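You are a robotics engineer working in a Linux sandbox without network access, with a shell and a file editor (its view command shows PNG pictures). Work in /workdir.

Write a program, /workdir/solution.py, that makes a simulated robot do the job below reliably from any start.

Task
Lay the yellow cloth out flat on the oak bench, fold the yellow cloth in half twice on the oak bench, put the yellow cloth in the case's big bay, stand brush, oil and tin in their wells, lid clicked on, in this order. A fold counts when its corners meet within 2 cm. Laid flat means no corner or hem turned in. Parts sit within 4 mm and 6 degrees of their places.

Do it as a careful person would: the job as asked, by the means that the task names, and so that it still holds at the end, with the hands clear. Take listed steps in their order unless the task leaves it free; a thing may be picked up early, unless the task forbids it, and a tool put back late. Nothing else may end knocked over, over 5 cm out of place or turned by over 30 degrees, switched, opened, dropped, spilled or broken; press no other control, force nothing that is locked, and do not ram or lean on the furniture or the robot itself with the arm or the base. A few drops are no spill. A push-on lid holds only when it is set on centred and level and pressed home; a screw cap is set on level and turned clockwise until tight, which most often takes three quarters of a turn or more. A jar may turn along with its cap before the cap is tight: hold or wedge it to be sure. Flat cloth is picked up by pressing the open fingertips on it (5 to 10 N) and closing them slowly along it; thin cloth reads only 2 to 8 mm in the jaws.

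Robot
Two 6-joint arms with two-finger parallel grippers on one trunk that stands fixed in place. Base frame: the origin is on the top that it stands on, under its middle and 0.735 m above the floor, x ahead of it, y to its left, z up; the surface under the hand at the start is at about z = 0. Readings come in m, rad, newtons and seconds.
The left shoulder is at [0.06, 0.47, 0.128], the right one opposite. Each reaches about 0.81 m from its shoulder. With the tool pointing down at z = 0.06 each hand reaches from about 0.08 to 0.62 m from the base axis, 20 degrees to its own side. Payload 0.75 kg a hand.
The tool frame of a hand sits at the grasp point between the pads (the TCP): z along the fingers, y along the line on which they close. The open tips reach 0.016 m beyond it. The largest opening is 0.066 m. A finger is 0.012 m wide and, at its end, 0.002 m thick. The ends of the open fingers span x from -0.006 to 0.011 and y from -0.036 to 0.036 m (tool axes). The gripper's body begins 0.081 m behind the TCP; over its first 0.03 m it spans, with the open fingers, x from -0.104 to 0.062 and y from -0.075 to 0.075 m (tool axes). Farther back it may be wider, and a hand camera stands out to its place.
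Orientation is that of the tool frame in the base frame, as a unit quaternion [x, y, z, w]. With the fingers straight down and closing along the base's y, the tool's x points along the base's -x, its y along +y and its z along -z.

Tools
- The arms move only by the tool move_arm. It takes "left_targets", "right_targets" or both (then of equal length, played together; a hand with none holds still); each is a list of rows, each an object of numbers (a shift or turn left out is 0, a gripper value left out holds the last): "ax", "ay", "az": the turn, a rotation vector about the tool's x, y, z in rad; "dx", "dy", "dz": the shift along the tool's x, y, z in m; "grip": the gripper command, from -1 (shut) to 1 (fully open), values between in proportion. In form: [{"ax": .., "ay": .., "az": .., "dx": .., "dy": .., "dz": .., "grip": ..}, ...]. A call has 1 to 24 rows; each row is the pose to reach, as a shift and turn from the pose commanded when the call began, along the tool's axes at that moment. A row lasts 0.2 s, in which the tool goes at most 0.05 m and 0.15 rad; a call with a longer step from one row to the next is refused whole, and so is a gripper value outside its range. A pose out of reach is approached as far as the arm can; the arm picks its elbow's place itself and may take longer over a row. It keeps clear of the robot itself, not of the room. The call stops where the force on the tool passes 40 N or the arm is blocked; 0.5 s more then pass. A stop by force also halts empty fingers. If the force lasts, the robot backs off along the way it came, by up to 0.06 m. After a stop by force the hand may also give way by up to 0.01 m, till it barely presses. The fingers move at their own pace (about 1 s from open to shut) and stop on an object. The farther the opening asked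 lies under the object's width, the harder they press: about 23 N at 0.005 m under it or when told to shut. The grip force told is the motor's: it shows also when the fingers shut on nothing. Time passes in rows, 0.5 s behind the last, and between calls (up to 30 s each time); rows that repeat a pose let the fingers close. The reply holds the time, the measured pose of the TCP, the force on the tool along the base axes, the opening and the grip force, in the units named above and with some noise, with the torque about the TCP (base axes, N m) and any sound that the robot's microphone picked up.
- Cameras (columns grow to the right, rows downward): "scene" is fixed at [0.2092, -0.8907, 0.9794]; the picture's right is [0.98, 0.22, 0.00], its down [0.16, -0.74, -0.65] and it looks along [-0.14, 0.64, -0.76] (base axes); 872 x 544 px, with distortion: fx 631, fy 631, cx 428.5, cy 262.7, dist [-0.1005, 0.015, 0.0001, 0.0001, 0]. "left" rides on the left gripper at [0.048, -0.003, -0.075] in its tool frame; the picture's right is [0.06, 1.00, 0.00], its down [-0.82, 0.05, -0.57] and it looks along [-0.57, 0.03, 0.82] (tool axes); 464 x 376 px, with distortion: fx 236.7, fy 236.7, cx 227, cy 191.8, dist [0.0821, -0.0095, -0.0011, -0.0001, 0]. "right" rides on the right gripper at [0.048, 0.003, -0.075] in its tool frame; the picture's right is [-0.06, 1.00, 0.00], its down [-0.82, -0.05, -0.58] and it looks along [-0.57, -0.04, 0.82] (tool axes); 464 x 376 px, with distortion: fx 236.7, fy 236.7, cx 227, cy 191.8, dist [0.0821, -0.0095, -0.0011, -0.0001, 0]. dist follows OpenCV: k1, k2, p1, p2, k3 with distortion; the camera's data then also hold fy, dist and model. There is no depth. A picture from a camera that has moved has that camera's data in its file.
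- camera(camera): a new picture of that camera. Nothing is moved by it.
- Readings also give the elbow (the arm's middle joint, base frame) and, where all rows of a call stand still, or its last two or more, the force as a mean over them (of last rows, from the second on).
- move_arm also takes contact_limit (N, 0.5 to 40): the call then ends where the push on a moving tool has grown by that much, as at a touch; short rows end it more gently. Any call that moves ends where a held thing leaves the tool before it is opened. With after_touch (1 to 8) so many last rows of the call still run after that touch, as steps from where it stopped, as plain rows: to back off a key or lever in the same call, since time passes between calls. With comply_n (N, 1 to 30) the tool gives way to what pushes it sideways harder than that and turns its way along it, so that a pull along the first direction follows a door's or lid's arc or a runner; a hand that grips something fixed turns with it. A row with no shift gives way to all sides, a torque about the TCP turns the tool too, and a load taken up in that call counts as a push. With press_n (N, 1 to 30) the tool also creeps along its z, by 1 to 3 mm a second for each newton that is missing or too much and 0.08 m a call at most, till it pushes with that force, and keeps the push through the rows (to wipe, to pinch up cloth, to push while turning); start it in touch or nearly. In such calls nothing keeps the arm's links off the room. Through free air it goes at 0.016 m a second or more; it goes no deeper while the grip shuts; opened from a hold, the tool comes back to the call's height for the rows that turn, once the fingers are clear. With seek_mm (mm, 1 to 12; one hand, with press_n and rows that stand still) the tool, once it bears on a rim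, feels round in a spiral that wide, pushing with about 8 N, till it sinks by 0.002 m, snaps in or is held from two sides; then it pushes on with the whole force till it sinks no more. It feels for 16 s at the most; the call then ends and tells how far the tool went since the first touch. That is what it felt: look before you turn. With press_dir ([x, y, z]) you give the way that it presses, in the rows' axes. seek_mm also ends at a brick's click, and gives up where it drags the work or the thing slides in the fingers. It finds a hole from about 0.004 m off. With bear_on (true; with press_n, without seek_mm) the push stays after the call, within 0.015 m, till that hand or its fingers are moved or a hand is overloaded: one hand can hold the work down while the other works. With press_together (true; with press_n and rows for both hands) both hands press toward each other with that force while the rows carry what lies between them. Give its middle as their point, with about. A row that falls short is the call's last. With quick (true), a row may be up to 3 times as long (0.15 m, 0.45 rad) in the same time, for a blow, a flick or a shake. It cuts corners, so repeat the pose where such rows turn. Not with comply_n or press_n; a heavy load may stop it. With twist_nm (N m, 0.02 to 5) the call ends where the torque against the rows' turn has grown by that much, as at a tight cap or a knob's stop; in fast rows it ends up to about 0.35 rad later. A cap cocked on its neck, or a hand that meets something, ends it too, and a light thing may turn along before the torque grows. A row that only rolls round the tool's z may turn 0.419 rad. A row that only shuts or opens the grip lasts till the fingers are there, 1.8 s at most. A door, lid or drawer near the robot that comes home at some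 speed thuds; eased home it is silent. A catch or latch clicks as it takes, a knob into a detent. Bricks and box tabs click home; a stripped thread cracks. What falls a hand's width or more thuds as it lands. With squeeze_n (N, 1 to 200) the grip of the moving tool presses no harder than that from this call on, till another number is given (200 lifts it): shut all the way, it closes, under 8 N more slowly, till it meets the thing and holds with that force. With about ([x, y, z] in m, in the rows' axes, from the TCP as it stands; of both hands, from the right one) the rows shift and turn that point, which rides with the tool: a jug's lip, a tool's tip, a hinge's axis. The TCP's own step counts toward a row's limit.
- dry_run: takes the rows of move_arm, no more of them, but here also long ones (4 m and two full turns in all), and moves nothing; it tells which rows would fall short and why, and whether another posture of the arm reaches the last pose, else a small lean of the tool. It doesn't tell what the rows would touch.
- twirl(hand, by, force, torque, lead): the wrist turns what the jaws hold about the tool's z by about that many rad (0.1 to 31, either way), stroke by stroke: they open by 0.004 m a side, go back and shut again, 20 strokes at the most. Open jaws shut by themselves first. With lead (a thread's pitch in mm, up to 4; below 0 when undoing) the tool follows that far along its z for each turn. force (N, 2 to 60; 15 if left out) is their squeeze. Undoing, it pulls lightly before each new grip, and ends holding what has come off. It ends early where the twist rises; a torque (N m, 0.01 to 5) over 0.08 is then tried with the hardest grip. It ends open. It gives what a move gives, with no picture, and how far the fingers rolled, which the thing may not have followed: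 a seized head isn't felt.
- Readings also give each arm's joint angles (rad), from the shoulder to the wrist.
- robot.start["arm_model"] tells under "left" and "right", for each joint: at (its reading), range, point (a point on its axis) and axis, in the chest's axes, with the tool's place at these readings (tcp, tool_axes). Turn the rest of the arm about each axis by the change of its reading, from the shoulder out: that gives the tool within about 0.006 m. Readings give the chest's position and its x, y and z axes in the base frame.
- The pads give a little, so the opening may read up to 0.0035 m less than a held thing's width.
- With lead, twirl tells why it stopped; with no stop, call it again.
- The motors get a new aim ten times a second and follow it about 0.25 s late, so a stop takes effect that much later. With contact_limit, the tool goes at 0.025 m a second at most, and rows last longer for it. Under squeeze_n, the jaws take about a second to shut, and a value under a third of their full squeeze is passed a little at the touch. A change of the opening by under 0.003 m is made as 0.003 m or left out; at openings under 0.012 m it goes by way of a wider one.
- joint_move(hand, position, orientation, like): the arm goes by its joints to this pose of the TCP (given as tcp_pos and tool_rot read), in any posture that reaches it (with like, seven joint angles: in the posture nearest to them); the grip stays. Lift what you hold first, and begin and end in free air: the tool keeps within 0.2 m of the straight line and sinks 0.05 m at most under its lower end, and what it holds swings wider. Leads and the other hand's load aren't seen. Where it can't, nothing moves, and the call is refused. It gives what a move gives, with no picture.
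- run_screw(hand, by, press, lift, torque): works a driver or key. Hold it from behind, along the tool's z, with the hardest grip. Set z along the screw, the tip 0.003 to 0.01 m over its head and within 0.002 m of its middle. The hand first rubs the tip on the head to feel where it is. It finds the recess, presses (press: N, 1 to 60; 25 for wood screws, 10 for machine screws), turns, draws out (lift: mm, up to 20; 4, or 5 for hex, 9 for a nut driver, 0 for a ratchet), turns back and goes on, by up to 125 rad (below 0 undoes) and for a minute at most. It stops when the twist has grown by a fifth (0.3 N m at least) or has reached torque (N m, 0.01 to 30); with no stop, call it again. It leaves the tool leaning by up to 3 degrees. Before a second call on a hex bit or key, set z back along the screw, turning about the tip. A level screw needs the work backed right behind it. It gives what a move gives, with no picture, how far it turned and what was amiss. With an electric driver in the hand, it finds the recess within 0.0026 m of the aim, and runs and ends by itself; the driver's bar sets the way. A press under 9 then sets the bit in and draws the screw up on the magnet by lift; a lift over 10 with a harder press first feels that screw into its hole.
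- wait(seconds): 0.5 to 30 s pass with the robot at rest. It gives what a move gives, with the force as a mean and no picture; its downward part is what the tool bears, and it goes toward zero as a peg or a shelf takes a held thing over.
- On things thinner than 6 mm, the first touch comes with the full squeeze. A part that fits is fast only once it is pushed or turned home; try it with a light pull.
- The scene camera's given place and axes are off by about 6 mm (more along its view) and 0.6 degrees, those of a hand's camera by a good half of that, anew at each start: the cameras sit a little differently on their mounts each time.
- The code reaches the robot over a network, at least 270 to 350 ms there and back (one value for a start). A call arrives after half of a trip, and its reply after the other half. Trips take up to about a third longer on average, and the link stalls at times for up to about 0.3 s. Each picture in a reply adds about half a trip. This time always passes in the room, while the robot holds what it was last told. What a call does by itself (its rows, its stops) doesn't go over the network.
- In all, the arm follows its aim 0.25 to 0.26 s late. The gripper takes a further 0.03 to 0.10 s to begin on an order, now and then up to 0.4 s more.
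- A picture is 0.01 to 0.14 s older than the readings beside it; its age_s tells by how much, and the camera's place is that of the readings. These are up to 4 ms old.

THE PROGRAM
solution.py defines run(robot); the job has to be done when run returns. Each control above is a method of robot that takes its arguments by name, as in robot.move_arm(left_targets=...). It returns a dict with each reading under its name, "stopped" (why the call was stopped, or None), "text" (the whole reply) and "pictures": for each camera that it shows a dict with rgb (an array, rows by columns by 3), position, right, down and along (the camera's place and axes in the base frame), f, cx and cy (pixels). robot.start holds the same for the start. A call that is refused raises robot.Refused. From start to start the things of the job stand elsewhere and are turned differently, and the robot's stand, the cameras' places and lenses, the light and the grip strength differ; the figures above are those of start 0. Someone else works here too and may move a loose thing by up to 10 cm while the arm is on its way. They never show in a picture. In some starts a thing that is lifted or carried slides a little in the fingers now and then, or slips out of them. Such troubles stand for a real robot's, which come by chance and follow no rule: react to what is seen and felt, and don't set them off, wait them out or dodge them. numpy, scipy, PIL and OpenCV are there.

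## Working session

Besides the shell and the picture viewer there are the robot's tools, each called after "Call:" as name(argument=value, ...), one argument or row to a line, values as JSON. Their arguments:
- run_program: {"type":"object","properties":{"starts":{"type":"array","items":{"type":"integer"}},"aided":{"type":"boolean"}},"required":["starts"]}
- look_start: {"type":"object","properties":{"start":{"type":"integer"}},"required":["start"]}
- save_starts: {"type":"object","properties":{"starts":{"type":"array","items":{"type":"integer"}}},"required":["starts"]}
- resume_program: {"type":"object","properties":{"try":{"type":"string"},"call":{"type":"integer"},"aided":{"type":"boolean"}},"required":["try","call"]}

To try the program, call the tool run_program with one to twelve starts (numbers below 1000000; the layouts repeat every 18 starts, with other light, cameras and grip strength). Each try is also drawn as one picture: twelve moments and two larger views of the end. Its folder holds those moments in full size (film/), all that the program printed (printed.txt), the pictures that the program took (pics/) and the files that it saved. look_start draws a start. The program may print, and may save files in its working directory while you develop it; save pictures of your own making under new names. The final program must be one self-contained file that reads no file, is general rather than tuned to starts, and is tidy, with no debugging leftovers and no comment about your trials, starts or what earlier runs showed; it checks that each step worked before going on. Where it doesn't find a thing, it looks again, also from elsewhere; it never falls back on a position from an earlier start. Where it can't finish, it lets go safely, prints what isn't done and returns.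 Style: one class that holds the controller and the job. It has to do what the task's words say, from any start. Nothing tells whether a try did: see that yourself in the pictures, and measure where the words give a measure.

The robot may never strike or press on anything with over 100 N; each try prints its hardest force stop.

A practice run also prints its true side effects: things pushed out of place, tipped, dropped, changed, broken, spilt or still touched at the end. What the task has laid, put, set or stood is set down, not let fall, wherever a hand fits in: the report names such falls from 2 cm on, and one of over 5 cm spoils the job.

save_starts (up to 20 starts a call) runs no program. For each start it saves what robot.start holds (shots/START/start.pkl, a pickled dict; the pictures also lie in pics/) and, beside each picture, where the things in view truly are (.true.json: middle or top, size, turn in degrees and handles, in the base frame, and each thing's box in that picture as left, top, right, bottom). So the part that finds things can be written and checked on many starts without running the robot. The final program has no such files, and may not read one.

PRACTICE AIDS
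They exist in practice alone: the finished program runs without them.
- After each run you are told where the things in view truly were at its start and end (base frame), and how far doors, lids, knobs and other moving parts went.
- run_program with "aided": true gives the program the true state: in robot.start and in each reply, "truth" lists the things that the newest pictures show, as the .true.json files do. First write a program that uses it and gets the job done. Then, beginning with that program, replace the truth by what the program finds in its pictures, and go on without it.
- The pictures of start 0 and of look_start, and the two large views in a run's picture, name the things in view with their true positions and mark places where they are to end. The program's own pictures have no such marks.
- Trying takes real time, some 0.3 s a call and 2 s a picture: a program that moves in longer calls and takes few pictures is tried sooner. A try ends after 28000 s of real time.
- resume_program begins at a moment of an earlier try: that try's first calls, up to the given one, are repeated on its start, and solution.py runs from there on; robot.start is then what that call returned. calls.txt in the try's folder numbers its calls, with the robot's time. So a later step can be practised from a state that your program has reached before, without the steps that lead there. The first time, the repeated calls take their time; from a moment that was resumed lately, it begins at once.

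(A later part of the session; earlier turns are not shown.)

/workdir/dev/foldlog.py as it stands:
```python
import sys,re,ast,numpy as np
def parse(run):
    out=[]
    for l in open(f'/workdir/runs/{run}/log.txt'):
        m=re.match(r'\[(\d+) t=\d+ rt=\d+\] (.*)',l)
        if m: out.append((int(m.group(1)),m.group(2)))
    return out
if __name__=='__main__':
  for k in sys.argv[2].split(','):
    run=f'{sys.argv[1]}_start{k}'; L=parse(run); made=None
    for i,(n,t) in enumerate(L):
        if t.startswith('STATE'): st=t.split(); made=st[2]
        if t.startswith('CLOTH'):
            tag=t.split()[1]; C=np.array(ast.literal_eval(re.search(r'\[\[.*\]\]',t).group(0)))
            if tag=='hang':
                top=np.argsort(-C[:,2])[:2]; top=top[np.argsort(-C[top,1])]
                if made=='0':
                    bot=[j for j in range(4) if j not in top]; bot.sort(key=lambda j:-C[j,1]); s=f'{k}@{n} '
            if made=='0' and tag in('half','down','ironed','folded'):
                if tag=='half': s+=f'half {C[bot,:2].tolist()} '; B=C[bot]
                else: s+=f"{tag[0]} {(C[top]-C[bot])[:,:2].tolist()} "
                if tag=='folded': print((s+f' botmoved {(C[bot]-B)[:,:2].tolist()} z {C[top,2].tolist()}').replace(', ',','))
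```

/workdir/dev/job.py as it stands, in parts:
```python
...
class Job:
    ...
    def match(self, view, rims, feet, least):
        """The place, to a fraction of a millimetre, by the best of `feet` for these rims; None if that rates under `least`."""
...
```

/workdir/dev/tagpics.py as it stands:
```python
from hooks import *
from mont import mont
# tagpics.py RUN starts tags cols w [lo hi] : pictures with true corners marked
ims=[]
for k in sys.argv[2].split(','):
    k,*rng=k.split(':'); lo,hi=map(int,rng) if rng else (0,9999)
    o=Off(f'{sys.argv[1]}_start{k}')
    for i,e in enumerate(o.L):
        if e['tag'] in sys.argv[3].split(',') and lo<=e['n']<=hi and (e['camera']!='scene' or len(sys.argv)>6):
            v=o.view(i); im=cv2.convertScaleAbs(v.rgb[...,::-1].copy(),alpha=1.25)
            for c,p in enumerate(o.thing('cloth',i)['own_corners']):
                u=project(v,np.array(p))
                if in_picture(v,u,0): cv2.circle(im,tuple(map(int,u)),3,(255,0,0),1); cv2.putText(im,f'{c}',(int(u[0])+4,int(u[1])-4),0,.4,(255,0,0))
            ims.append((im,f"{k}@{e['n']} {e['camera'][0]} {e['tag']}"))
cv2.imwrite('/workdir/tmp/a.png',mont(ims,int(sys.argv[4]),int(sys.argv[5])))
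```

Call:
run_program(
  starts=[0,2,3,4,10,12,13,14,15,20,21,22],
  aided=true,
)

```text
start 0: the program ran to its end; ended at 640 s after 284 calls; force stops 0; side effects: none; picture: runs/075_start0/film.png
truly, at the start (base frame, m): yellow cloth middle [0.263, 0.084, 0.017], its own corners [[0.242, 0.12, 0.005], [0.179, 0.042, 0.001], [0.315, 0.001, 0.001], [0.354, 0.211, 0.001]], 30% lying open; oak bench top [0.225, 0.035, 0.0], turned -90.0 degrees; case's big bay top [0.287, -0.29, 0.005], turned -90.0 degrees; small wax tin middle [0.319, 0.235, 0.013], turned 169.0 degrees; small oil bottle middle [0.348, 0.383, 0.04], turned 137.0 degrees; round polish brush middle [0.129, 0.34, 0.032], turned -48.0 degrees; small wax tin lid middle [0.096, 0.184, 0.006], turned 71.0 degrees; small carton of corners middle [0.59, -0.481, 0.025], turned -86.0 degrees; small carton of zip pulls middle [0.59, -0.403, 0.029], turned -90.0 degrees; small carton of sliders middle [0.59, -0.325, 0.033], turned -93.0 degrees; care case middle [0.24, -0.29, 0.016], turned -90.0 degrees; small carton of toggles middle [0.59, 0.331, 0.025], turned -85.0 degrees; small carton of clasps middle [0.59, 0.409, 0.029], turned -93.0 degrees; small carton of strap ends middle [0.59, 0.487, 0.033], turned -91.0 degrees
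truly, at the end (base frame, m): yellow cloth middle [0.292, -0.27, 0.009], its own corners [[0.232, -0.185, 0.006], [0.218, -0.195, 0.011], [0.225, -0.185, 0.009], [0.217, -0.21, 0.02]], 25% lying open; oak bench top [0.225, 0.035, 0.0], turned -90.0 degrees; case's big bay top [0.287, -0.29, 0.005], turned -90.0 degrees; small wax tin middle [0.318, 0.245, 0.013], turned 177.0 degrees; small oil bottle middle [0.348, 0.383, 0.04], turned 137.0 degrees; round polish brush middle [0.129, 0.34, 0.032], turned -48.0 degrees; small wax tin lid middle [0.096, 0.184, 0.006], turned 71.0 degrees; care case middle [0.24, -0.29, 0.016], turned -90.0 degrees; small carton of strap ends middle [0.59, 0.487, 0.033], turned -91.0 degrees; small carton of clasps middle [0.59, 0.409, 0.029], turned -93.0 degrees; small carton of key rings middle [0.59, 0.565, 0.025], turned -86.0 degrees; small carton of toggles middle [0.59, 0.331, 0.025], turned -85.0 degrees; small carton of sliders middle [0.59, -0.325, 0.033], turned -93.0 degrees; small carton of zip pulls middle [0.59, -0.403, 0.029], turned -90.0 degrees; small carton of corners middle [0.59, -0.481, 0.025], turned -86.0 degrees

start 2: the program ran to its end; ended at 701 s after 305 calls; force stops 0; side effects: none; picture: runs/075_start2/film.png
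truly, at the start (base frame, m): yellow cloth middle [0.191, 0.071, 0.016], its own corners [[0.175, 0.096, 0.001], [0.123, 0.018, 0.001], [0.254, -0.007, 0.001], [0.268, 0.199, 0.002]], 30% lying open; case's big bay top [0.287, -0.29, 0.005], turned -90.0 degrees; small wax tin middle [0.169, 0.306, 0.013], turned -39.0 degrees; small oil bottle middle [0.013, 0.286, 0.04], turned 151.0 degrees; round polish brush middle [0.383, 0.238, 0.032], turned 80.0 degrees; small wax tin lid middle [0.306, 0.433, 0.006], turned -13.0 degrees; small carton of corners middle [0.59, -0.481, 0.025], turned -86.0 degrees; small carton of zip pulls middle [0.59, -0.403, 0.029], turned -90.0 degrees; small carton of sliders middle [0.59, -0.325, 0.033], turned -93.0 degrees; small carton of clasps middle [0.59, 0.409, 0.029], turned -93.0 degrees; small carton of toggles middle [0.59, 0.331, 0.025], turned -85.0 degrees; small carton of strap ends middle [0.59, 0.487, 0.033], turned -91.0 degrees; care case middle [0.24, -0.29, 0.016], turned -90.0 degrees; small carton of key rings middle [0.59, 0.565, 0.025], turned -86.0 degrees
truly, at the end (base frame, m): yellow cloth middle [0.277, -0.279, 0.008], its own corners [[0.196, -0.208, 0.006], [0.199, -0.209, 0.007], [0.2, -0.207, 0.008], [0.202, -0.217, 0.02]], 26% lying open; oak bench top [0.225, 0.035, 0.0], turned -90.0 degrees; case's big bay top [0.287, -0.29, 0.005], turned -90.0 degrees; small wax tin middle [0.169, 0.306, 0.013], turned -39.0 degrees; small oil bottle middle [0.013, 0.286, 0.04], turned 151.0 degrees; round polish brush middle [0.383, 0.238, 0.032], turned 80.0 degrees; small wax tin lid middle [0.306, 0.433, 0.006], turned -13.0 degrees; care case middle [0.24, -0.29, 0.016], turned -90.0 degrees;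 small carton of strap ends middle [0.59, 0.487, 0.033], turned -91.0 degrees; small carton of clasps middle [0.59, 0.409, 0.029], turned -93.0 degrees; small carton of key rings middle [0.59, 0.565, 0.025], turned -86.0 degrees; small carton of toggles middle [0.59, 0.331, 0.025], turned -85.0 degrees; small carton of sliders middle [0.59, -0.325, 0.033], turned -93.0 degrees; small carton of zip pulls middle [0.59, -0.403, 0.029], turned -90.0 degrees; small carton of corners middle [0.59, -0.481, 0.025], turned -86.0 degrees

start 3: the program ran to its end; ended at 710 s after 314 calls; force stops 1, the hardest at 40 N; side effects: none; picture: runs/075_start3/film.png
truly, at the start (base frame, m): yellow cloth middle [0.19, 0.047, 0.019], its own corners [[0.139, 0.078, 0.001], [0.138, -0.014, 0.001], [0.257, 0.028, 0.001], [0.238, 0.2, 0.001]], 28% lying open; oak bench top [0.225, 0.035, 0.0], turned -90.0 degrees; case's big bay top [0.287, -0.29, 0.005], turned -90.0 degrees; small wax tin middle [0.013, 0.24, 0.013], turned -141.0 degrees; small oil bottle middle [0.24, 0.362, 0.04], turned -108.0 degrees; round polish brush middle [0.26, 0.246, 0.032], turned 51.0 degrees; small wax tin lid middle [0.233, 0.436, 0.006], turned -157.0 degrees; small carton of corners middle [0.59, -0.481, 0.025], turned -86.0 degrees; small carton of zip pulls middle [0.59, -0.403, 0.029], turned -90.0 degrees; small carton of sliders middle [0.59, -0.325, 0.033], turned -93.0 degrees; care case middle [0.24, -0.29, 0.016], turned -90.0 degrees; small carton of toggles middle [0.59, 0.331, 0.025], turned -85.0 degrees; small carton of clasps middle [0.59, 0.409, 0.029], turned -93.0 degrees; small carton of strap ends middle [0.59, 0.487, 0.033], turned -91.0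 degrees; small carton of key rings middle [0.59, 0.565, 0.025], turned -86.0 degrees
truly, at the end (base frame, m): yellow cloth middle [0.286, -0.268, 0.009], its own corners [[0.2, -0.196, 0.011], [0.211, -0.196, 0.021], [0.196, -0.216, 0.006], [0.223, -0.188, 0.006]], 26% lying open; oak bench top [0.225, 0.035, 0.0], turned -90.0 degrees; case's big bay top [0.287, -0.29, 0.005], turned -90.0 degrees; small wax tin middle [0.013, 0.24, 0.013], turned -141.0 degrees; small oil bottle middle [0.24, 0.362, 0.04], turned -108.0 degrees; round polish brush middle [0.26, 0.246, 0.032], turned 51.0 degrees; small wax tin lid middle [0.233, 0.436, 0.006], turned -157.0 degrees; care case middle [0.24, -0.29, 0.016], turned -90.0 degrees; small carton of strap ends middle [0.59, 0.487, 0.033], turned -91.0 degrees; small carton of clasps middle [0.59, 0.409, 0.029], turned -93.0 degrees; small carton of key rings middle [0.59, 0.565, 0.025], turned -86.0 degrees; small carton of toggles middle [0.59, 0.331, 0.025], turned -85.0 degrees; small carton of sliders middle [0.59, -0.325, 0.033], turned -93.0 degrees; small carton of zip pulls middle [0.59, -0.403, 0.029], turned -90.0 degrees; small carton of corners middle [0.59, -0.481, 0.025], turned -86.0 degrees

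start 4: the program ran to its end; ended at 687 s after 300 calls; force stops 0; side effects: none; picture: runs/075_start4/film.png
truly, at the start (base frame, m): yellow cloth middle [0.21, 0.066, 0.022], its own corners [[0.178, 0.1, 0.001], [0.143, -0.011, 0.001], [0.245, 0.009, 0.001], [0.289, 0.169, 0.001]], 26% lying open; oak bench top [0.225, 0.035, 0.0], turned -90.0 degrees; case's big bay top [0.287, -0.29, 0.005], turned -90.0 degrees; small wax tin middle [0.179, 0.327, 0.013], turned 1.0 degrees; small oil bottle middle [0.396, 0.329, 0.04], turned -97.0 degrees; round polish brush middle [0.12, 0.235, 0.032], turned 133.0 degrees; small wax tin lid middle [0.021, 0.256, 0.006], turned -70.0 degrees; small carton of corners middle [0.59, -0.481, 0.025], turned -86.0 degrees; small carton of zip pulls middle [0.59, -0.403, 0.029], turned -90.0 degrees; small carton of sliders middle [0.59, -0.325, 0.033], turned -93.0 degrees; care case middle [0.24, -0.29, 0.016], turned -90.0 degrees; small carton of toggles middle [0.59, 0.331, 0.025], turned -85.0 degrees
truly, at the end (base frame, m): yellow cloth middle [0.286, -0.272, 0.007], its own corners [[0.214, -0.212, 0.01], [0.218, -0.188, 0.007], [0.206, -0.183, 0.006], [0.217, -0.227, 0.021]], 27% lying open; oak bench top [0.225, 0.035, 0.0], turned -90.0 degrees; case's big bay top [0.287, -0.29, 0.005], turned -90.0 degrees; small wax tin middle [0.179, 0.327, 0.013], turned 1.0 degrees; small oil bottle middle [0.396, 0.329, 0.04], turned -97.0 degrees; round polish brush middle [0.12, 0.235, 0.032], turned 133.0 degrees; small wax tin lid middle [0.021, 0.256, 0.006], turned -70.0 degrees; care case middle [0.24, -0.29, 0.016], turned -90.0 degrees; small carton of clasps middle [0.59, 0.409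, 0.029], turned -93.0 degrees; small carton of key rings middle [0.59, 0.565, 0.025], turned -86.0 degrees; small carton of toggles middle [0.59, 0.331, 0.025], turned -85.0 degrees; small carton of sliders middle [0.59, -0.325, 0.033], turned -93.0 degrees; small carton of zip pulls middle [0.59, -0.403, 0.029], turned -90.0 degrees; small carton of corners middle [0.59, -0.481, 0.025], turned -86.0 degrees

start 10: the program ran to its end; ended at 802 s after 331 calls; force stops 0; side effects: none; picture: runs/075_start10/film.png
truly, at the start (base frame, m): yellow cloth middle [0.237, 0.038, 0.014], its own corners [[0.213, 0.06, 0.001], [0.175, -0.023, 0.001], [0.283, -0.038, 0.004], [0.299, 0.182, 0.001]], 31% lying open; oak bench top [0.225, 0.035, 0.0], turned -90.0 degrees; case's big bay top [0.287, -0.29, 0.005], turned -90.0 degrees; small wax tin middle [0.194, 0.485, 0.013], turned 169.0 degrees; small oil bottle middle [0.456, 0.225, 0.04], turned -51.0 degrees; round polish brush middle [0.377, 0.348, 0.032], turned -132.0 degrees; small wax tin lid middle [0.128, 0.203, 0.006], turned -17.0 degrees; small carton of corners middle [0.59, -0.481, 0.025], turned -86.0 degrees; small carton of zip pulls middle [0.59, -0.403, 0.029], turned -90.0 degrees; small carton of sliders middle [0.59, -0.325, 0.033], turned -93.0 degrees; small carton of clasps middle [0.59, 0.409, 0.029], turned -93.0 degrees; small carton of toggles middle [0.59, 0.331, 0.025], turned -85.0 degrees; small carton of strap ends middle [0.59, 0.487, 0.033], turned -91.0 degrees; care case middle [0.24, -0.29, 0.016], turned -90.0 degrees; small carton of key rings middle [0.59, 0.565, 0.025], turned -86.0 degrees
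truly, at the end (base frame, m): yellow cloth middle [0.261, -0.005, 0.003], its own corners [[0.187, 0.069, 0.001], [0.188, 0.067, 0.007], [0.197, 0.083, 0.003], [0.197, 0.075, 0.014]], 25% lying open; oak bench top [0.225, 0.035, 0.0], turned -90.0 degrees; case's big bay top [0.287, -0.29, 0.005], turned -90.0 degrees; small wax tin middle [0.194, 0.485, 0.013], turned 169.0 degrees; small oil bottle middle [0.445, 0.23, 0.04], turned -52.0 degrees; round polish brush middle [0.377, 0.348, 0.032], turned -132.0 degrees; small wax tin lid middle [0.121, 0.211, 0.006], turned -16.0 degrees; care case middle [0.24, -0.29, 0.016], turned -90.0 degrees; small carton of sliders middle [0.59, -0.325, 0.033], turned -93.0 degrees; small carton of zip pulls middle [0.59, -0.403, 0.029], turned -90.0 degrees

start 12: the program ran to its end; ended at 753 s after 321 calls; force stops 0; side effects: none; picture: runs/075_start12/film.png
truly, at the start (base frame, m): yellow cloth middle [0.286, 0.046, 0.013], its own corners [[0.247, 0.059, 0.001], [0.229, -0.032, 0.001], [0.37, -0.006, 0.001], [0.307, 0.205, 0.001]], 35% lying open; oak bench top [0.225, 0.035, 0.0], turned -90.0 degrees; case's big bay top [0.287, -0.29, 0.005], turned -90.0 degrees; small wax tin middle [0.012, 0.25, 0.013], turned 136.0 degrees; small oil bottle middle [0.212, 0.328, 0.04], turned 148.0 degrees; round polish brush middle [0.36, 0.214, 0.032], turned 44.0 degrees; small wax tin lid middle [0.218, 0.407, 0.006], turned -63.0 degrees; small carton of corners middle [0.59, -0.481, 0.025], turned -86.0 degrees; small carton of zip pulls middle [0.59, -0.403, 0.029], turned -90.0 degrees; small carton of sliders middle [0.59, -0.325, 0.033], turned -93.0 degrees; care case middle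 [0.24, -0.29, 0.016], turned -90.0 degrees; small carton of toggles middle [0.59, 0.331, 0.025], turned -85.0 degrees
truly, at the end (base frame, m): yellow cloth middle [0.286, -0.012, 0.004], its own corners [[0.233, 0.096, 0.002], [0.248, 0.056, 0.002], [0.246, 0.079, 0.001], [0.229, 0.076, 0.002]], 26% lying open; oak bench top [0.225, 0.035, 0.0], turned -90.0 degrees; case's big bay top [0.287, -0.29, 0.005], turned -90.0 degrees; small wax tin middle [0.012, 0.25, 0.013], turned 136.0 degrees; small oil bottle middle [0.212, 0.328, 0.04], turned 148.0 degrees; round polish brush middle [0.376, 0.223, 0.032], turned 35.0 degrees; small wax tin lid middle [0.218, 0.407, 0.006], turned -63.0 degrees; care case middle [0.24, -0.29, 0.016], turned -90.0 degrees; small carton of sliders middle [0.59, -0.325, 0.033], turned -93.0 degrees; small carton of zip pulls middle [0.59, -0.403, 0.029], turned -90.0 degrees; small carton of toggles middle [0.59, 0.331, 0.025], turned -85.0 degrees

start 13: the program ran to its end; ended at 754 s after 315 calls; force stops 0; side effects: none; picture: runs/075_start13/film.png
truly, at the start (base frame, m): yellow cloth middle [0.238, 0.033, 0.016], its own corners [[0.206, 0.069, 0.001], [0.161, -0.026, 0.001], [0.299, -0.038, 0.001], [0.265, 0.174, 0.002]], 30% lying open; oak bench top [0.225, 0.035, 0.0], turned -90.0 degrees; small wax tin middle [-0.005, 0.255, 0.013], turned 74.0 degrees; small oil bottle middle [0.24, 0.317, 0.04], turned -78.0 degrees; round polish brush middle [0.412, 0.261, 0.032], turned -137.0 degrees; small wax tin lid middle [0.277, 0.457, 0.006], turned 69.0 degrees; small carton of corners middle [0.59, -0.481, 0.025], turned -86.0 degrees; small carton of zip pulls middle [0.59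, -0.403, 0.029], turned -90.0 degrees; small carton of sliders middle [0.59, -0.325, 0.033], turned -93.0 degrees; care case middle [0.24, -0.29, 0.016], turned -90.0 degrees; small carton of toggles middle [0.59, 0.331, 0.025], turned -85.0 degrees; small carton of clasps middle [0.59, 0.409, 0.029], turned -93.0 degrees
truly, at the end (base frame, m): yellow cloth middle [0.288, -0.271, 0.008], its own corners [[0.194, -0.214, 0.006], [0.224, -0.197, 0.026], [0.227, -0.185, 0.011], [0.231, -0.183, 0.011]], 29% lying open; oak bench top [0.225, 0.035, 0.0], turned -90.0 degrees; case's big bay top [0.287, -0.29, 0.005], turned -90.0 degrees; small wax tin middle [-0.005, 0.255, 0.013], turned 74.0 degrees; small oil bottle middle [0.24, 0.317, 0.04], turned -78.0 degrees; round polish brush middle [0.412, 0.261, 0.032], turned -137.0 degrees; small wax tin lid middle [0.277, 0.457, 0.006], turned 69.0 degrees; care case middle [0.24, -0.29, 0.016], turned -90.0 degrees; small carton of strap ends middle [0.59, 0.487, 0.033], turned -91.0 degrees; small carton of clasps middle [0.59, 0.409, 0.029], turned -93.0 degrees; small carton of key rings middle [0.59, 0.565, 0.025], turned -86.0 degrees; small carton of toggles middle [0.59, 0.331, 0.025], turned -85.0 degrees; small carton of sliders middle [0.59, -0.325, 0.033], turned -93.0 degrees; small carton of zip pulls middle [0.59, -0.403, 0.029], turned -90.0 degrees; small carton of corners middle [0.59, -0.481, 0.025], turned -86.0 degrees

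start 14: the program ran to its end; ended at 677 s after 295 calls; force stops 0; side effects: none; picture: runs/075_start14/film.png
truly, at the start (base frame, m): yellow cloth middle [0.25, 0.006, 0.016], its own corners [[0.222, 0.043, 0.001], [0.184, -0.024, 0.001], [0.31, -0.057, 0.001], [0.319, 0.133, 0.002]], 30% lying open; oak bench top [0.225, 0.035, 0.0], turned -90.0 degrees; case's big bay top [0.287, -0.29, 0.005], turned -90.0 degrees; small wax tin middle [0.15, 0.326, 0.013], turned -158.0 degrees; small oil bottle middle [0.229, 0.303, 0.04], turned -89.0 degrees; round polish brush middle [0.45, 0.31, 0.032], turned 25.0 degrees; small wax tin lid middle [0.22, 0.422, 0.006], turned -60.0 degrees; small carton of corners middle [0.59, -0.481, 0.025], turned -86.0 degrees; small carton of zip pulls middle [0.59, -0.403, 0.029], turned -90.0 degrees; small carton of sliders middle [0.59, -0.325, 0.033], turned -93.0 degrees; care case middle [0.24, -0.29, 0.016], turned -90.0 degrees; small carton of toggles middle [0.59, 0.331, 0.025], turned -85.0 degrees; small carton of clasps middle [0.59, 0.409, 0.029], turned -93.0 degrees
truly, at the end (base frame, m): yellow cloth middle [0.279, -0.284, 0.008], its own corners [[0.18, -0.241, 0.012], [0.215, -0.204, 0.006], [0.201, -0.207, 0.006], [0.199, -0.21, 0.007]], 28% lying open; oak bench top [0.225, 0.035, 0.0], turned -90.0 degrees; case's big bay top [0.287, -0.29, 0.005], turned -90.0 degrees; round polish brush middle [0.45, 0.31, 0.032], turned 25.0 degrees; small wax tin lid middle [0.22, 0.422, 0.006], turned -60.0 degrees; care case middle [0.24, -0.29, 0.016], turned -90.0 degrees; small carton of strap ends middle [0.59, 0.487, 0.033], turned -91.0 degrees; small carton of clasps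 middle [0.59, 0.409, 0.029], turned -93.0 degrees; small carton of key rings middle [0.59, 0.565, 0.025], turned -86.0 degrees; small carton of toggles middle [0.59, 0.331, 0.025], turned -85.0 degrees; small carton of sliders middle [0.59, -0.325, 0.033], turned -93.0 degrees; small carton of zip pulls middle [0.59, -0.403, 0.029], turned -90.0 degrees; small carton of corners middle [0.59, -0.481, 0.025], turned -86.0 degrees

start 15: the program ran to its end; ended at 491 s after 216 calls; force stops 1, the hardest at 45 N; side effects: none; picture: runs/075_start15/film.png
truly, at the start (base frame, m): yellow cloth middle [0.221, 0.058, 0.013], its own corners [[0.186, 0.065, 0.001], [0.171, -0.03, 0.001], [0.294, -0.008, 0.001], [0.244, 0.217, 0.001]], 34% lying open; oak bench top [0.225, 0.035, 0.0], turned -90.0 degrees; case's big bay top [0.287, -0.29, 0.005], turned -90.0 degrees; small wax tin middle [0.024, 0.211, 0.013], turned -126.0 degrees; small oil bottle middle [0.14, 0.307, 0.04], turned 14.0 degrees; round polish brush middle [0.306, 0.376, 0.032], turned -52.0 degrees; small wax tin lid middle [0.407, 0.239, 0.006], turned 48.0 degrees; small carton of corners middle [0.59, -0.481, 0.025], turned -86.0 degrees; small carton of zip pulls middle [0.59, -0.403, 0.029], turned -90.0 degrees; small carton of toggles middle [0.59, 0.331, 0.025], turned -85.0 degrees; small carton of sliders middle [0.59, -0.325, 0.033], turned -93.0 degrees; small carton of clasps middle [0.59, 0.409, 0.029], turned -93.0 degrees; small carton of strap ends middle [0.59, 0.487, 0.033], turned -91.0 degrees; care case middle [0.24, -0.29, 0.016], turned -90.0 degrees; small carton of key rings middle [0.59, 0.565, 0.025], turned -86.0 degrees
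truly, at the end (base frame, m): yellow cloth middle [0.372, 0.028, 0.002], its own corners [[0.483, 0.153, 0.001], [0.459, -0.075, 0.001], [0.248, -0.146, 0.001], [0.204, 0.142, 0.004]], 90% lying open; oak bench top [0.225, 0.035, 0.0], turned -90.0 degrees; case's big bay top [0.287, -0.29, 0.005], turned -90.0 degrees; small wax tin middle [0.024, 0.211, 0.013], turned -126.0 degrees; small oil bottle middle [0.14, 0.307, 0.04], turned 14.0 degrees; round polish brush middle [0.306, 0.376, 0.032], turned -52.0 degrees; small wax tin lid middle [0.407, 0.239, 0.006], turned 48.0 degrees; small carton of toggles middle [0.59, 0.331, 0.025], turned -85.0 degrees; small carton of sliders middle [0.59, -0.325, 0.033], turned -93.0 degrees; small carton of clasps middle [0.59, 0.409, 0.029], turned -93.0 degrees; small carton of zip pulls middle [0.59, -0.403, 0.029], turned -90.0 degrees; small carton of strap ends middle [0.59, 0.487, 0.033], turned -91.0 degrees; care case middle [0.24, -0.29, 0.016], turned -90.0 degrees; small carton of key rings middle [0.59, 0.565, 0.025], turned -86.0 degrees

start 20: the program ran to its end; ended at 441 s after 186 calls; force stops 0; side effects: none; picture: runs/075_start20/film.png
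truly, at the start (base frame, m): yellow cloth middle [0.191, 0.071, 0.016], its own corners [[0.175, 0.096, 0.001], [0.123, 0.018, 0.001], [0.254, -0.007, 0.001], [0.268, 0.199, 0.002]], 30% lying open; oak bench top [0.225, 0.035, 0.0], turned -90.0 degrees; case's big bay top [0.287, -0.29, 0.005], turned -90.0 degrees; small wax tin middle [0.169, 0.306, 0.013], turned -39.0 degrees; small oil bottle middle [0.013, 0.286, 0.04], turned 151.0 degrees; round polish brush middle [0.383, 0.238, 0.032], turned 80.0 degrees; small wax tin lid middle [0.306, 0.433, 0.006], turned -13.0 degrees; small carton of corners middle [0.59, -0.481, 0.025], turned -86.0 degrees; small carton of zip pulls middle [0.59, -0.403, 0.029], turned -90.0 degrees; small carton of toggles middle [0.59, 0.331, 0.025], turned -85.0 degrees; small carton of clasps middle [0.59, 0.409, 0.029], turned -93.0 degrees; small carton of sliders middle [0.59, -0.325, 0.033], turned -93.0 degrees; small carton of strap ends middle [0.59, 0.487, 0.033], turned -91.0 degrees; care case middle [0.24, -0.29, 0.016], turned -90.0 degrees; small carton of key rings middle [0.59, 0.565, 0.025], turned -86.0 degrees
truly, at the end (base frame, m): yellow cloth middle [0.308, 0.035, 0.001], its own corners [[0.468, 0.179, 0.001], [0.438, -0.115, 0.001], [0.147, -0.111, 0.001], [0.163, 0.191, 0.001]], 96% lying open; case's big bay top [0.287, -0.29, 0.005], turned -90.0 degrees; small wax tin middle [0.169, 0.306, 0.013], turned -39.0 degrees; small oil bottle middle [0.013, 0.286, 0.04], turned 151.0 degrees; round polish brush middle [0.383, 0.238, 0.032], turned 80.0 degrees; small wax tin lid middle [0.306, 0.433, 0.006], turned -13.0 degrees; care case middle [0.24, -0.29, 0.016], turned -90.0 degrees;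 small carton of sliders middle [0.59, -0.325, 0.033], turned -93.0 degrees; small carton of zip pulls middle [0.59, -0.403, 0.029], turned -90.0 degrees

start 21: the program ran to its end; ended at 730 s after 309 calls; force stops 0; side effects: none; picture: runs/075_start21/film.png
truly, at the start (base frame, m): yellow cloth middle [0.19, 0.047, 0.019], its own corners [[0.139, 0.078, 0.001], [0.138, -0.014, 0.001], [0.257, 0.028, 0.001], [0.238, 0.2, 0.001]], 28% lying open; oak bench top [0.225, 0.035, 0.0], turned -90.0 degrees; case's big bay top [0.287, -0.29, 0.005], turned -90.0 degrees; small wax tin middle [0.013, 0.24, 0.013], turned -141.0 degrees; small oil bottle middle [0.24, 0.362, 0.04], turned -108.0 degrees; round polish brush middle [0.26, 0.246, 0.032], turned 51.0 degrees; small wax tin lid middle [0.233, 0.436, 0.006], turned -157.0 degrees; small carton of corners middle [0.59, -0.481, 0.025], turned -86.0 degrees; small carton of zip pulls middle [0.59, -0.403, 0.029], turned -90.0 degrees; small carton of sliders middle [0.59, -0.325, 0.033], turned -93.0 degrees; care case middle [0.24, -0.29, 0.016], turned -90.0 degrees; small carton of toggles middle [0.59, 0.331, 0.025], turned -85.0 degrees; small carton of clasps middle [0.59, 0.409, 0.029], turned -93.0 degrees; small carton of strap ends middle [0.59, 0.487, 0.033], turned -91.0 degrees
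truly, at the end (base frame, m): yellow cloth middle [0.256, 0.026, 0.004], its own corners [[0.137, 0.008, 0.001], [0.16, 0.025, 0.001], [0.16, 0.027, 0.001], [0.182, 0.0, 0.001]], 26% lying open; oak bench top [0.225, 0.035, 0.0], turned -90.0 degrees; case's big bay top [0.287, -0.29, 0.005], turned -90.0 degrees; small wax tin middle [0.013, 0.24, 0.013], turned -141.0 degrees; small oil bottle middle [0.24, 0.362, 0.04], turned -108.0 degrees; round polish brush middle [0.26, 0.248, 0.032], turned 51.0 degrees; small wax tin lid middle [0.233, 0.436, 0.006], turned -157.0 degrees; care case middle [0.24, -0.29, 0.016], turned -90.0 degrees; small carton of toggles middle [0.59, 0.331, 0.025], turned -85.0 degrees; small carton of sliders middle [0.59, -0.325, 0.033], turned -93.0 degrees

start 22: the program ran to its end; ended at 709 s after 307 calls; force stops 0; side effects: none; picture: runs/075_start22/film.png
truly, at the start (base frame, m): yellow cloth middle [0.21, 0.066, 0.022], its own corners [[0.178, 0.1, 0.001], [0.143, -0.011, 0.001], [0.245, 0.009, 0.001], [0.289, 0.169, 0.001]], 26% lying open; oak bench top [0.225, 0.035, 0.0], turned -90.0 degrees; case's big bay top [0.287, -0.29, 0.005], turned -90.0 degrees; small wax tin middle [0.179, 0.327, 0.013], turned 1.0 degrees; small oil bottle middle [0.396, 0.329, 0.04], turned -97.0 degrees; round polish brush middle [0.12, 0.235, 0.032], turned 133.0 degrees; small wax tin lid middle [0.021, 0.256, 0.006], turned -70.0 degrees; small carton of corners middle [0.59, -0.481, 0.025], turned -86.0 degrees; small carton of zip pulls middle [0.59, -0.403, 0.029], turned -90.0 degrees; small carton of sliders middle [0.59, -0.325, 0.033], turned -93.0 degrees; care case middle [0.24, -0.29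, 0.016], turned -90.0 degrees
truly, at the end (base frame, m): yellow cloth middle [0.299, 0.001, 0.003], its own corners [[0.306, 0.104, 0.002], [0.307, 0.103, 0.001], [0.286, 0.116, 0.002], [0.298, 0.107, 0.001]], 26% lying open; oak bench top [0.225, 0.035, 0.0], turned -90.0 degrees; case's big bay top [0.287, -0.29, 0.005], turned -90.0 degrees; small wax tin middle [0.179, 0.327, 0.013], turned 1.0 degrees; small oil bottle middle [0.396, 0.329, 0.04], turned -97.0 degrees; round polish brush middle [0.12, 0.235, 0.032], turned 133.0 degrees; small wax tin lid middle [0.021, 0.256, 0.006], turned -70.0 degrees; small carton of clasps middle [0.59, 0.409, 0.029], turned -93.0 degrees; small carton of key rings middle [0.59, 0.565, 0.025], turned -86.0 degrees; small carton of toggles middle [0.59, 0.331, 0.025], turned -85.0 degrees; care case middle [0.24, -0.29, 0.016], turned -90.0 degrees
```

```bash
cd /workdir/dev; cat > ev.py <<'EOF'
import sys,re,ast,glob,numpy as np
from foldlog import parse
from itertools import combinations
P=lambda t:np.array(ast.literal_eval(re.search(r'\[\[.*\]\]',t).group(0)))
f=lambda a:str(np.round(a).astype(int).tolist()).replace(' ','')
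n2=lambda v:int(round(np.hypot(*v[:2])))
def gap(T):
    g=[n2(T[i]-T[j]) for i,j in combinations(range(4),2)]; return max(g)
def g1(T):
    a=min(([(0,1),(2,3)],[(0,3),(1,2)]),key=lambda p:sum(n2(T[i]-T[j]) for i,j in p)); a=sorted(a,key=lambda p:-T[p[0],1]); return [n2(T[i]-T[j]) for i,j in a]
G=lambda T:f(g1(T)) if gap(T)>250 else str(gap(T))
if __name__=='__main__':
 for d in sorted(glob.glob(f'/workdir/runs/{sys.argv[1]}_start*'),key=lambda d:int(d.split('start')[1])):
    o=[]; op=0
    for n,t in parse(d.split('/')[-1]):
        if t.startswith('STATE'):
            m=re.match(r'STATE seen (\S+) made (\S+) area (\S+) open (\S+) (.*)',t); op=float(m[4]); b=ast.literal_eval(m[5])
            o.append(f'|@{n} {int(op*100)}'+(f' S{m[1]}' if m[1]!='None' else '')+(f' b{f(b[2])}' if op>.88 and b else ''))
        elif t.startswith('STROKES') and t.split()[1]!='0': o.append('str%d/%s'%(t.count("('"),t.split()[1]))
        elif t.startswith('CLOTH folded'): o.append('F:'+G(P(t)))
        elif t.startswith('CLOTH after') and op<.6: o.append('>'+G(P(t)))
        elif re.match('CLOTH (bay|slid|raised|in) ',t): o.append(t.split()[1]+':'+G(P(t)))
        elif t.startswith('pinch') and 'False' in t: o.append('miss')
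        elif re.match('IN BAY|FORCED|UNFIN',t) or 'Error' in t: o.append(t[:30])
    print(d.split('start')[1],' '.join(o))
EOF
python3 ev.py 075; grep -h " ! " ../runs/075_*/log.txt | cut -c1-200 | head -20
```

```text
0 |@7 30 |@40 83 |@77 97 b[2,15,5,18] str2/2 |@112 98 S0 b[0,5,6,3] F:[8,10] |@149 49 S1 str2/2 >[12,21] >[15,21] |@182 46 S1 F:42 |@214 24 S2 slid:41 |@225 25 S2 str3/3 >41 >19 >18 |@262 25 S2 raised:24 in:28 bay:29 |@283 25 S2 IN BAY True
2 |@7 30 |@39 72 |@80 98 b[17,2,16,6] str2/2 |@116 96 S0 b[3,3,7,6] F:[16,6] |@154 51 S1 slid:[16,5] |@167 50 S1 str2/2 >[31,11] >[18,6] |@200 47 FORCED F:40 |@233 25 S2 slid:40 |@242 25 S2 str3/3 >43 >9 >10 |@283 25 S2 raised:9 in:11 bay:11 |@304 26 S2 IN BAY True
3 |@9 28 |@41 46 |@71 76 |@108 97 b[24,8,3,4] str1/1 |@132 95 S0 b[16,7,3,5] F:[11,12] |@166 49 S1 slid:[10,14] |@181 49 S1 str2/2 >[11,34] >[10,26] |@209 46 FORCED F:27 |@242 25 S2 slid:27 |@253 25 S2 str3/3 >32 >27 >27 |@291 25 S2 raised:29 in:39 bay:39 |@313 26 S2 IN BAY True
4 |@7 26 |@43 50 |@80 88 |@116 99 S0 b[4,14,5,4] str1/1 |@139 97 S0 b[5,12,4,5] F:[4,22] |@177 52 S1 str1/2 >[0,22] |@196 47 FORCED F:46 |@230 28 S2 slid:49 |@241 28 S2 str3/3 >48 >45 >34 |@278 28 S2 raised:39 in:46 bay:45 |@299 27 S2 IN BAY False
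10 |@10 31 |@46 86 |@83 98 b[16,1,7,6] str1/1 |@109 97 b[3,2,9,6] |@146 98 S0 b[8,7,6,8] |@161 98 S0 b[8,6,7,4] |@174 98 S0 b[6,7,3,1] F:[9,13] |@212 50 S1 slid:[9,12] |@225 50 S1 str1/2 >[9,13] |@249 47 FORCED F:35 |@283 26 S2 slid:35 |@294 26 S2 str3/3 >37 >17 >18 UNFINISHED time
12 |@7 35 |@43 44 |@73 69 |@105 79 |@135 92 b[18,20,29,14] str2/2 |@169 95 S0 b[3,11,11,8] F:[17,19] |@207 47 S1 str2/2 >[11,32] >[3,25] |@242 45 FORCED F:30 |@276 24 S2 slid:34 |@286 25 S2 str3/3 >32 >41 >43 UNFINISHED time
13 |@10 30 |@48 43 |@86 85 |@121 96 b[5,9,3,18] str1/1 |@143 95 S0 b[3,10,4,11] F:[32,10] |@180 50 S1 str2/2 >[30,9] >[31,6] |@211 45 FORCED F:28 |@245 26 S2 slid:26 |@254 26 S2 str3/3 >27 >30 >29 |@293 26 S2 raised:34 in:49 bay:48 |@314 28 IN BAY False
14 |@10 30 |@59 93 b[2,7,8,15] str1/1 |@79 92 b[2,8,10,4] |@114 97 S0 b[5,9,6,0] F:[5,13] |@148 50 S1 slid:[3,13] |@163 50 S1 str2/2 >[4,21] >[3,18] |@191 46 FORCED F:21 |@225 25 S2 slid:25 |@235 25 S2 str3/3 >24 >20 >18 |@273 25 S2 raised:34 in:50 bay:51 |@294 28 IN BAY False
15 |@7 34 |@42 39 |@82 86 |@117 89 b[14,1,15,39] |@157 93 b[28,1,45,7] str2/2 |@189 90 b[32,9,43,9] UNFINISHED time
20 |@7 30 |@41 46 |@73 95 b[1,56,10,2] str1/1 |@97 95 b[1,46,9,2] str1/1 |@117 95 b[1,45,9,2] |@152 97 S0 b[2,16,8,6] str1/1 |@175 96 b[0,16,8,6] str1/1 UNFINISHED time
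21 |@7 28 |@40 44 |@79 94 b[1,4,8,20] str1/1 |@98 94 b[3,6,18,1] str1/1 |@121 93 b[5,9,9,0] |@157 99 S0 b[1,4,4,8] F:[9,9] |@194 50 S1 str2/2 >[21,4] >[21,3] |@228 46 FORCED F:33 |@263 23 FORCED slid:33 |@273 24 S2 str3/3 >37 >44 >46 UNFINISHED time
22 |@10 26 |@45 47 miss miss |@93 76 |@130 98 S0 b[9,3,6,1] F:[11,6] |@164 50 S1 slid:[11,6] |@180 50 S1 str2/2 >[1,14] >[2,5] |@215 46 FORCED F:24 |@248 25 S2 slid:22 |@259 26 S2 str3/3 >21 >24 >25 |@300 26 S2 UNFINISHED time
[276 t=656 rt=1569]    ! ['left hand out of reach, approached as far as the arm can: row 11 (row 11: the arm is stretched; short by 0.007 m and 0.0 rad)']
[176 t=396 rt=1055]    ! ['stopped in row 2 (right hand): the force on the tool passed its limit at 45 N (the readings are from after the stop); the commanded pose is now the me']
[253 t=582 rt=1571]    ! ['stopped in row 3 (left hand): the held thing left the tool; the commanded pose is now the measured one']
[244 t=579 rt=1507]    ! ['stopped in row 7 (right hand): the arm was blocked; the commanded pose is now the measured one']
[286 t=675 rt=1807]    ! ['right hand out of reach, approached as far as the arm can: row 1 (row 1: joint 6 at its end (1 is at the shoulder); short by 0.014 m and 0.07 rad)']
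[57 t=128 rt=384]    ! ['stopped in row 2 (right hand): the held thing left the tool; the commanded pose is now the measured one']
[298 t=680 rt=1949]    ! ['stopped in row 13 (right hand): the force on the tool passed its limit at 40 N (the readings are from after the stop); the commanded pose is now the m']
```

```bash
cd /workdir/dev; cat > pk.py <<'EOF'
import sys,re,glob,numpy as np
from foldlog import parse
from ev import P,f,gap,n2
# packet corners relative to the bottom one, in stacking order
for d in sorted(glob.glob(f'/workdir/runs/{sys.argv[1]}_start*'),key=lambda d:int(d.split('start')[1])):
    s=d.split('start')[1]; order=None; flat=None; last=None
    if len(sys.argv)>2 and s not in sys.argv[2].split(','): continue
    for n,t in parse(d.split('/')[-1]):
        if t.startswith('CLOTH half'): H=P(t); up=list(np.argsort(-H[:,2])[:2]); order=None
        if t.startswith('CLOTH taken'): taken=P(t)
        if t.startswith('CLOTH survey'): S=P(t)
        if t.startswith('CLOTH down') and gap(P(t))<200:
            L=list(np.argsort(-taken[:,1])[:2]); R=[k for k in range(4) if k not in L]
            order=sorted(R,key=lambda k:k in up)+sorted(L,key=lambda k:k not in up)
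            print(s,'order',f(order),'strip R',f(S[order[1],:2]-S[order[0],:2]),'L',f(S[order[2],:2]-S[order[3],:2]))
        if order and re.match('CLOTH (down|folded|slid|after|raised|in|opened|bay) ',t):
            T=P(t)[order]; print('   ',n,t.split()[1].ljust(6),f(T[0]),f(np.c_[T[1:,:2]-T[0,:2],T[1:,2]]),gap(T))
EOF
python3 pk.py 075 0,2,3,4,13,14; python3 tagpics.py 075 0:262:280,2:283:300,3:291:310,4:278:295,13:293:310,14:273:290 sight_tip,raised 4 464
```

```text
0 order [0,1,2,3] strip R [10,18] L [15,-1]
    206 down   [339,-111,3] [[11,17,10],[-12,50,38],[-27,35,20]] 51
    208 folded [339,-111,3] [[11,17,10],[-4,0,15],[-30,26,13]] 42
    221 slid   [198,76,2] [[-9,-17,10],[5,4,13],[32,-19,12]] 41
    236 after  [207,79,1] [[-12,-15,9],[-1,1,10],[27,-29,11]] 41
    247 after  [202,86,1] [[-15,-11,6],[-4,4,2],[-9,-13,14]] 19
    258 after  [208,93,1] [[-15,-10,5],[-3,4,3],[-11,-11,14]] 18
    271 raised [206,105,1] [[-13,-12,5],[-4,3,1],[-9,-20,14]] 24
    274 in     [232,-185,6] [[-14,-10,11],[-8,0,9],[-15,-24,20]] 28
    275 opened [232,-185,6] [[-14,-10,11],[-7,0,9],[-15,-25,20]] 29
    281 bay    [232,-185,6] [[-14,-10,11],[-7,0,9],[-15,-25,20]] 29
2 order [0,1,2,3] strip R [-6,1] L [12,-14]
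    225 down   [332,-114,1] [[-6,2,2],[-19,39,34],[-41,27,18]] 49
    227 folded [332,-114,1] [[-5,1,2],[-10,-1,10],[-35,19,13]] 40
    238 slid   [184,69,1] [[6,0,2],[10,3,9],[38,-11,13]] 40
    255 after  [185,68,1] [[6,1,1],[12,2,7],[39,-19,13]] 43
    268 after  [183,74,1] [[4,3,1],[8,4,3],[8,2,14]] 9
    279 after  [186,81,1] [[5,3,1],[8,5,3],[10,2,14]] 10
    292 raised [185,91,1] [[5,3,1],[7,5,3],[9,-1,15]] 9
    295 in     [196,-208,6] [[3,-1,7],[3,1,8],[6,-9,19]] 11
    296 opened [196,-208,6] [[3,-1,7],[3,1,8],[6,-9,19]] 11
    302 bay    [196,-208,6] [[3,-1,7],[4,1,8],[6,-9,20]] 11
3 order [3,0,1,2] strip R [22,14] L [-10,2]
    234 down   [318,-105,1] [[24,13,9],[-13,36,28],[-4,44,30]] 44
    236 folded [318,-105,1] [[24,13,7],[5,15,19],[15,22,11]] 27
    249 slid   [188,80,1] [[-21,-17,7],[-2,-15,19],[-11,-23,9]] 27
    264 after  [187,75,1] [[-23,-16,7],[0,-15,19],[-10,-30,7]] 32
    275 after  [181,85,1] [[-22,-13,4],[-8,-8,12],[-22,-16,11]] 27
    287 after  [184,89,1] [[-22,-10,4],[-8,-5,13],[-23,-14,6]] 27
    301 raised [183,92,1] [[-22,-11,4],[-9,-5,14],[-23,-18,4]] 29
    304 in     [223,-188,6] [[-23,-8,11],[-12,-8,21],[-27,-28,6]] 39
    305 opened [223,-188,6] [[-23,-9,11],[-12,-8,21],[-27,-28,6]] 39
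    311 bay    [223,-188,6] [[-23,-8,11],[-12,-8,21],[-27,-28,6]] 39
4 order [2,1,0,3] strip R [-17,14] L [0,0]
    221 down   [353,-105,1] [[-19,15,2],[-25,42,27],[-27,43,10]] 51
    223 folded [352,-105,1] [[-18,15,2],[-8,27,10],[-23,40,12]] 46
    236 slid   [211,97,1] [[16,-17,2],[3,-30,10],[14,-47,12]] 49
    252 after  [213,90,1] [[22,-16,2],[0,-31,9],[8,-47,13]] 48
    263 after  [205,103,1] [[15,-12,2],[9,-28,4],[19,-41,12]] 45
    274 after  [210,106,1] [[14,-14,2],[8,-28,4],[17,-30,15]] 34
    287 raised [209,118,1] [[15,-13,2],[8,-28,4],[14,-36,14]] 39
    290 in     [206,-182,6] [[12,-6,7],[8,-30,10],[11,-45,20]] 46
    291 opened [206,-183,6] [[12,-5,7],[8,-29,10],[11,-44,20]] 45
    297 bay    [206,-183,6] [[12,-5,7],[8,-29,10],[11,-44,21]] 45
13 order [3,2,1,0] strip R [4,4] L [-18,-25]
    237 down   [335,-114,8] [[4,3,7],[-14,41,16],[-19,37,29]] 43
    239 folded [337,-115,7] [[3,4,6],[-7,27,9],[-3,17,15]] 28
    250 slid   [207,65,6] [[-2,-4,5],[9,-24,12],[0,-16,18]] 26
    266 after  [207,60,6] [[-1,-3,6],[13,-24,10],[1,-21,13]] 27
    278 after  [205,69,4] [[-3,-2,4],[-11,-5,14],[-24,-18,7]] 30
    289 after  [206,71,4] [[-3,-1,4],[-12,-5,11],[-25,-15,6]] 29
    302 raised [207,83,5] [[-4,-1,5],[-10,-10,16],[-25,-23,4]] 34
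    305 in     [231,-183,11] [[-4,-2,11],[-7,-15,26],[-37,-32,6]] 49
    306 opened [231,-183,11] [[-4,-2,11],[-7,-14,26],[-37,-32,6]] 49
    312 bay    [231,-183,11] [[-4,-2,11],[-7,-14,26],[-37,-31,6]] 48
14 order [1,2,3,0] strip R [16,8] L [2,-2]
    216 down   [324,-108,1] [[15,8,2],[-2,48,33],[-10,39,28]] 48
    218 folded [322,-110,1] [[15,8,2],[9,12,10],[0,21,12]] 21
    230 slid   [228,79,1] [[-15,-6,2],[-10,-12,9],[-5,-24,13]] 25
    246 after  [227,72,1] [[-13,-6,4],[-8,-12,9],[-2,-24,14]] 24
    257 after  [223,81,1] [[-15,-2,1],[-14,-5,2],[-19,-5,6]] 20
    269 after  [228,85,1] [[-14,-1,1],[-14,-3,2],[-18,-2,5]] 18
    282 raised [223,92,1] [[-15,-2,1],[-14,-4,2],[-27,-20,3]] 34
    285 in     [214,-203,6] [[-15,-2,6],[-16,-5,7],[-34,-36,13]] 50
    286 opened [214,-203,6] [[-14,-3,6],[-16,-5,7],[-34,-37,12]] 50
    292 bay    [215,-204,6] [[-14,-3,6],[-16,-6,7],[-35,-37,12]] 51
```

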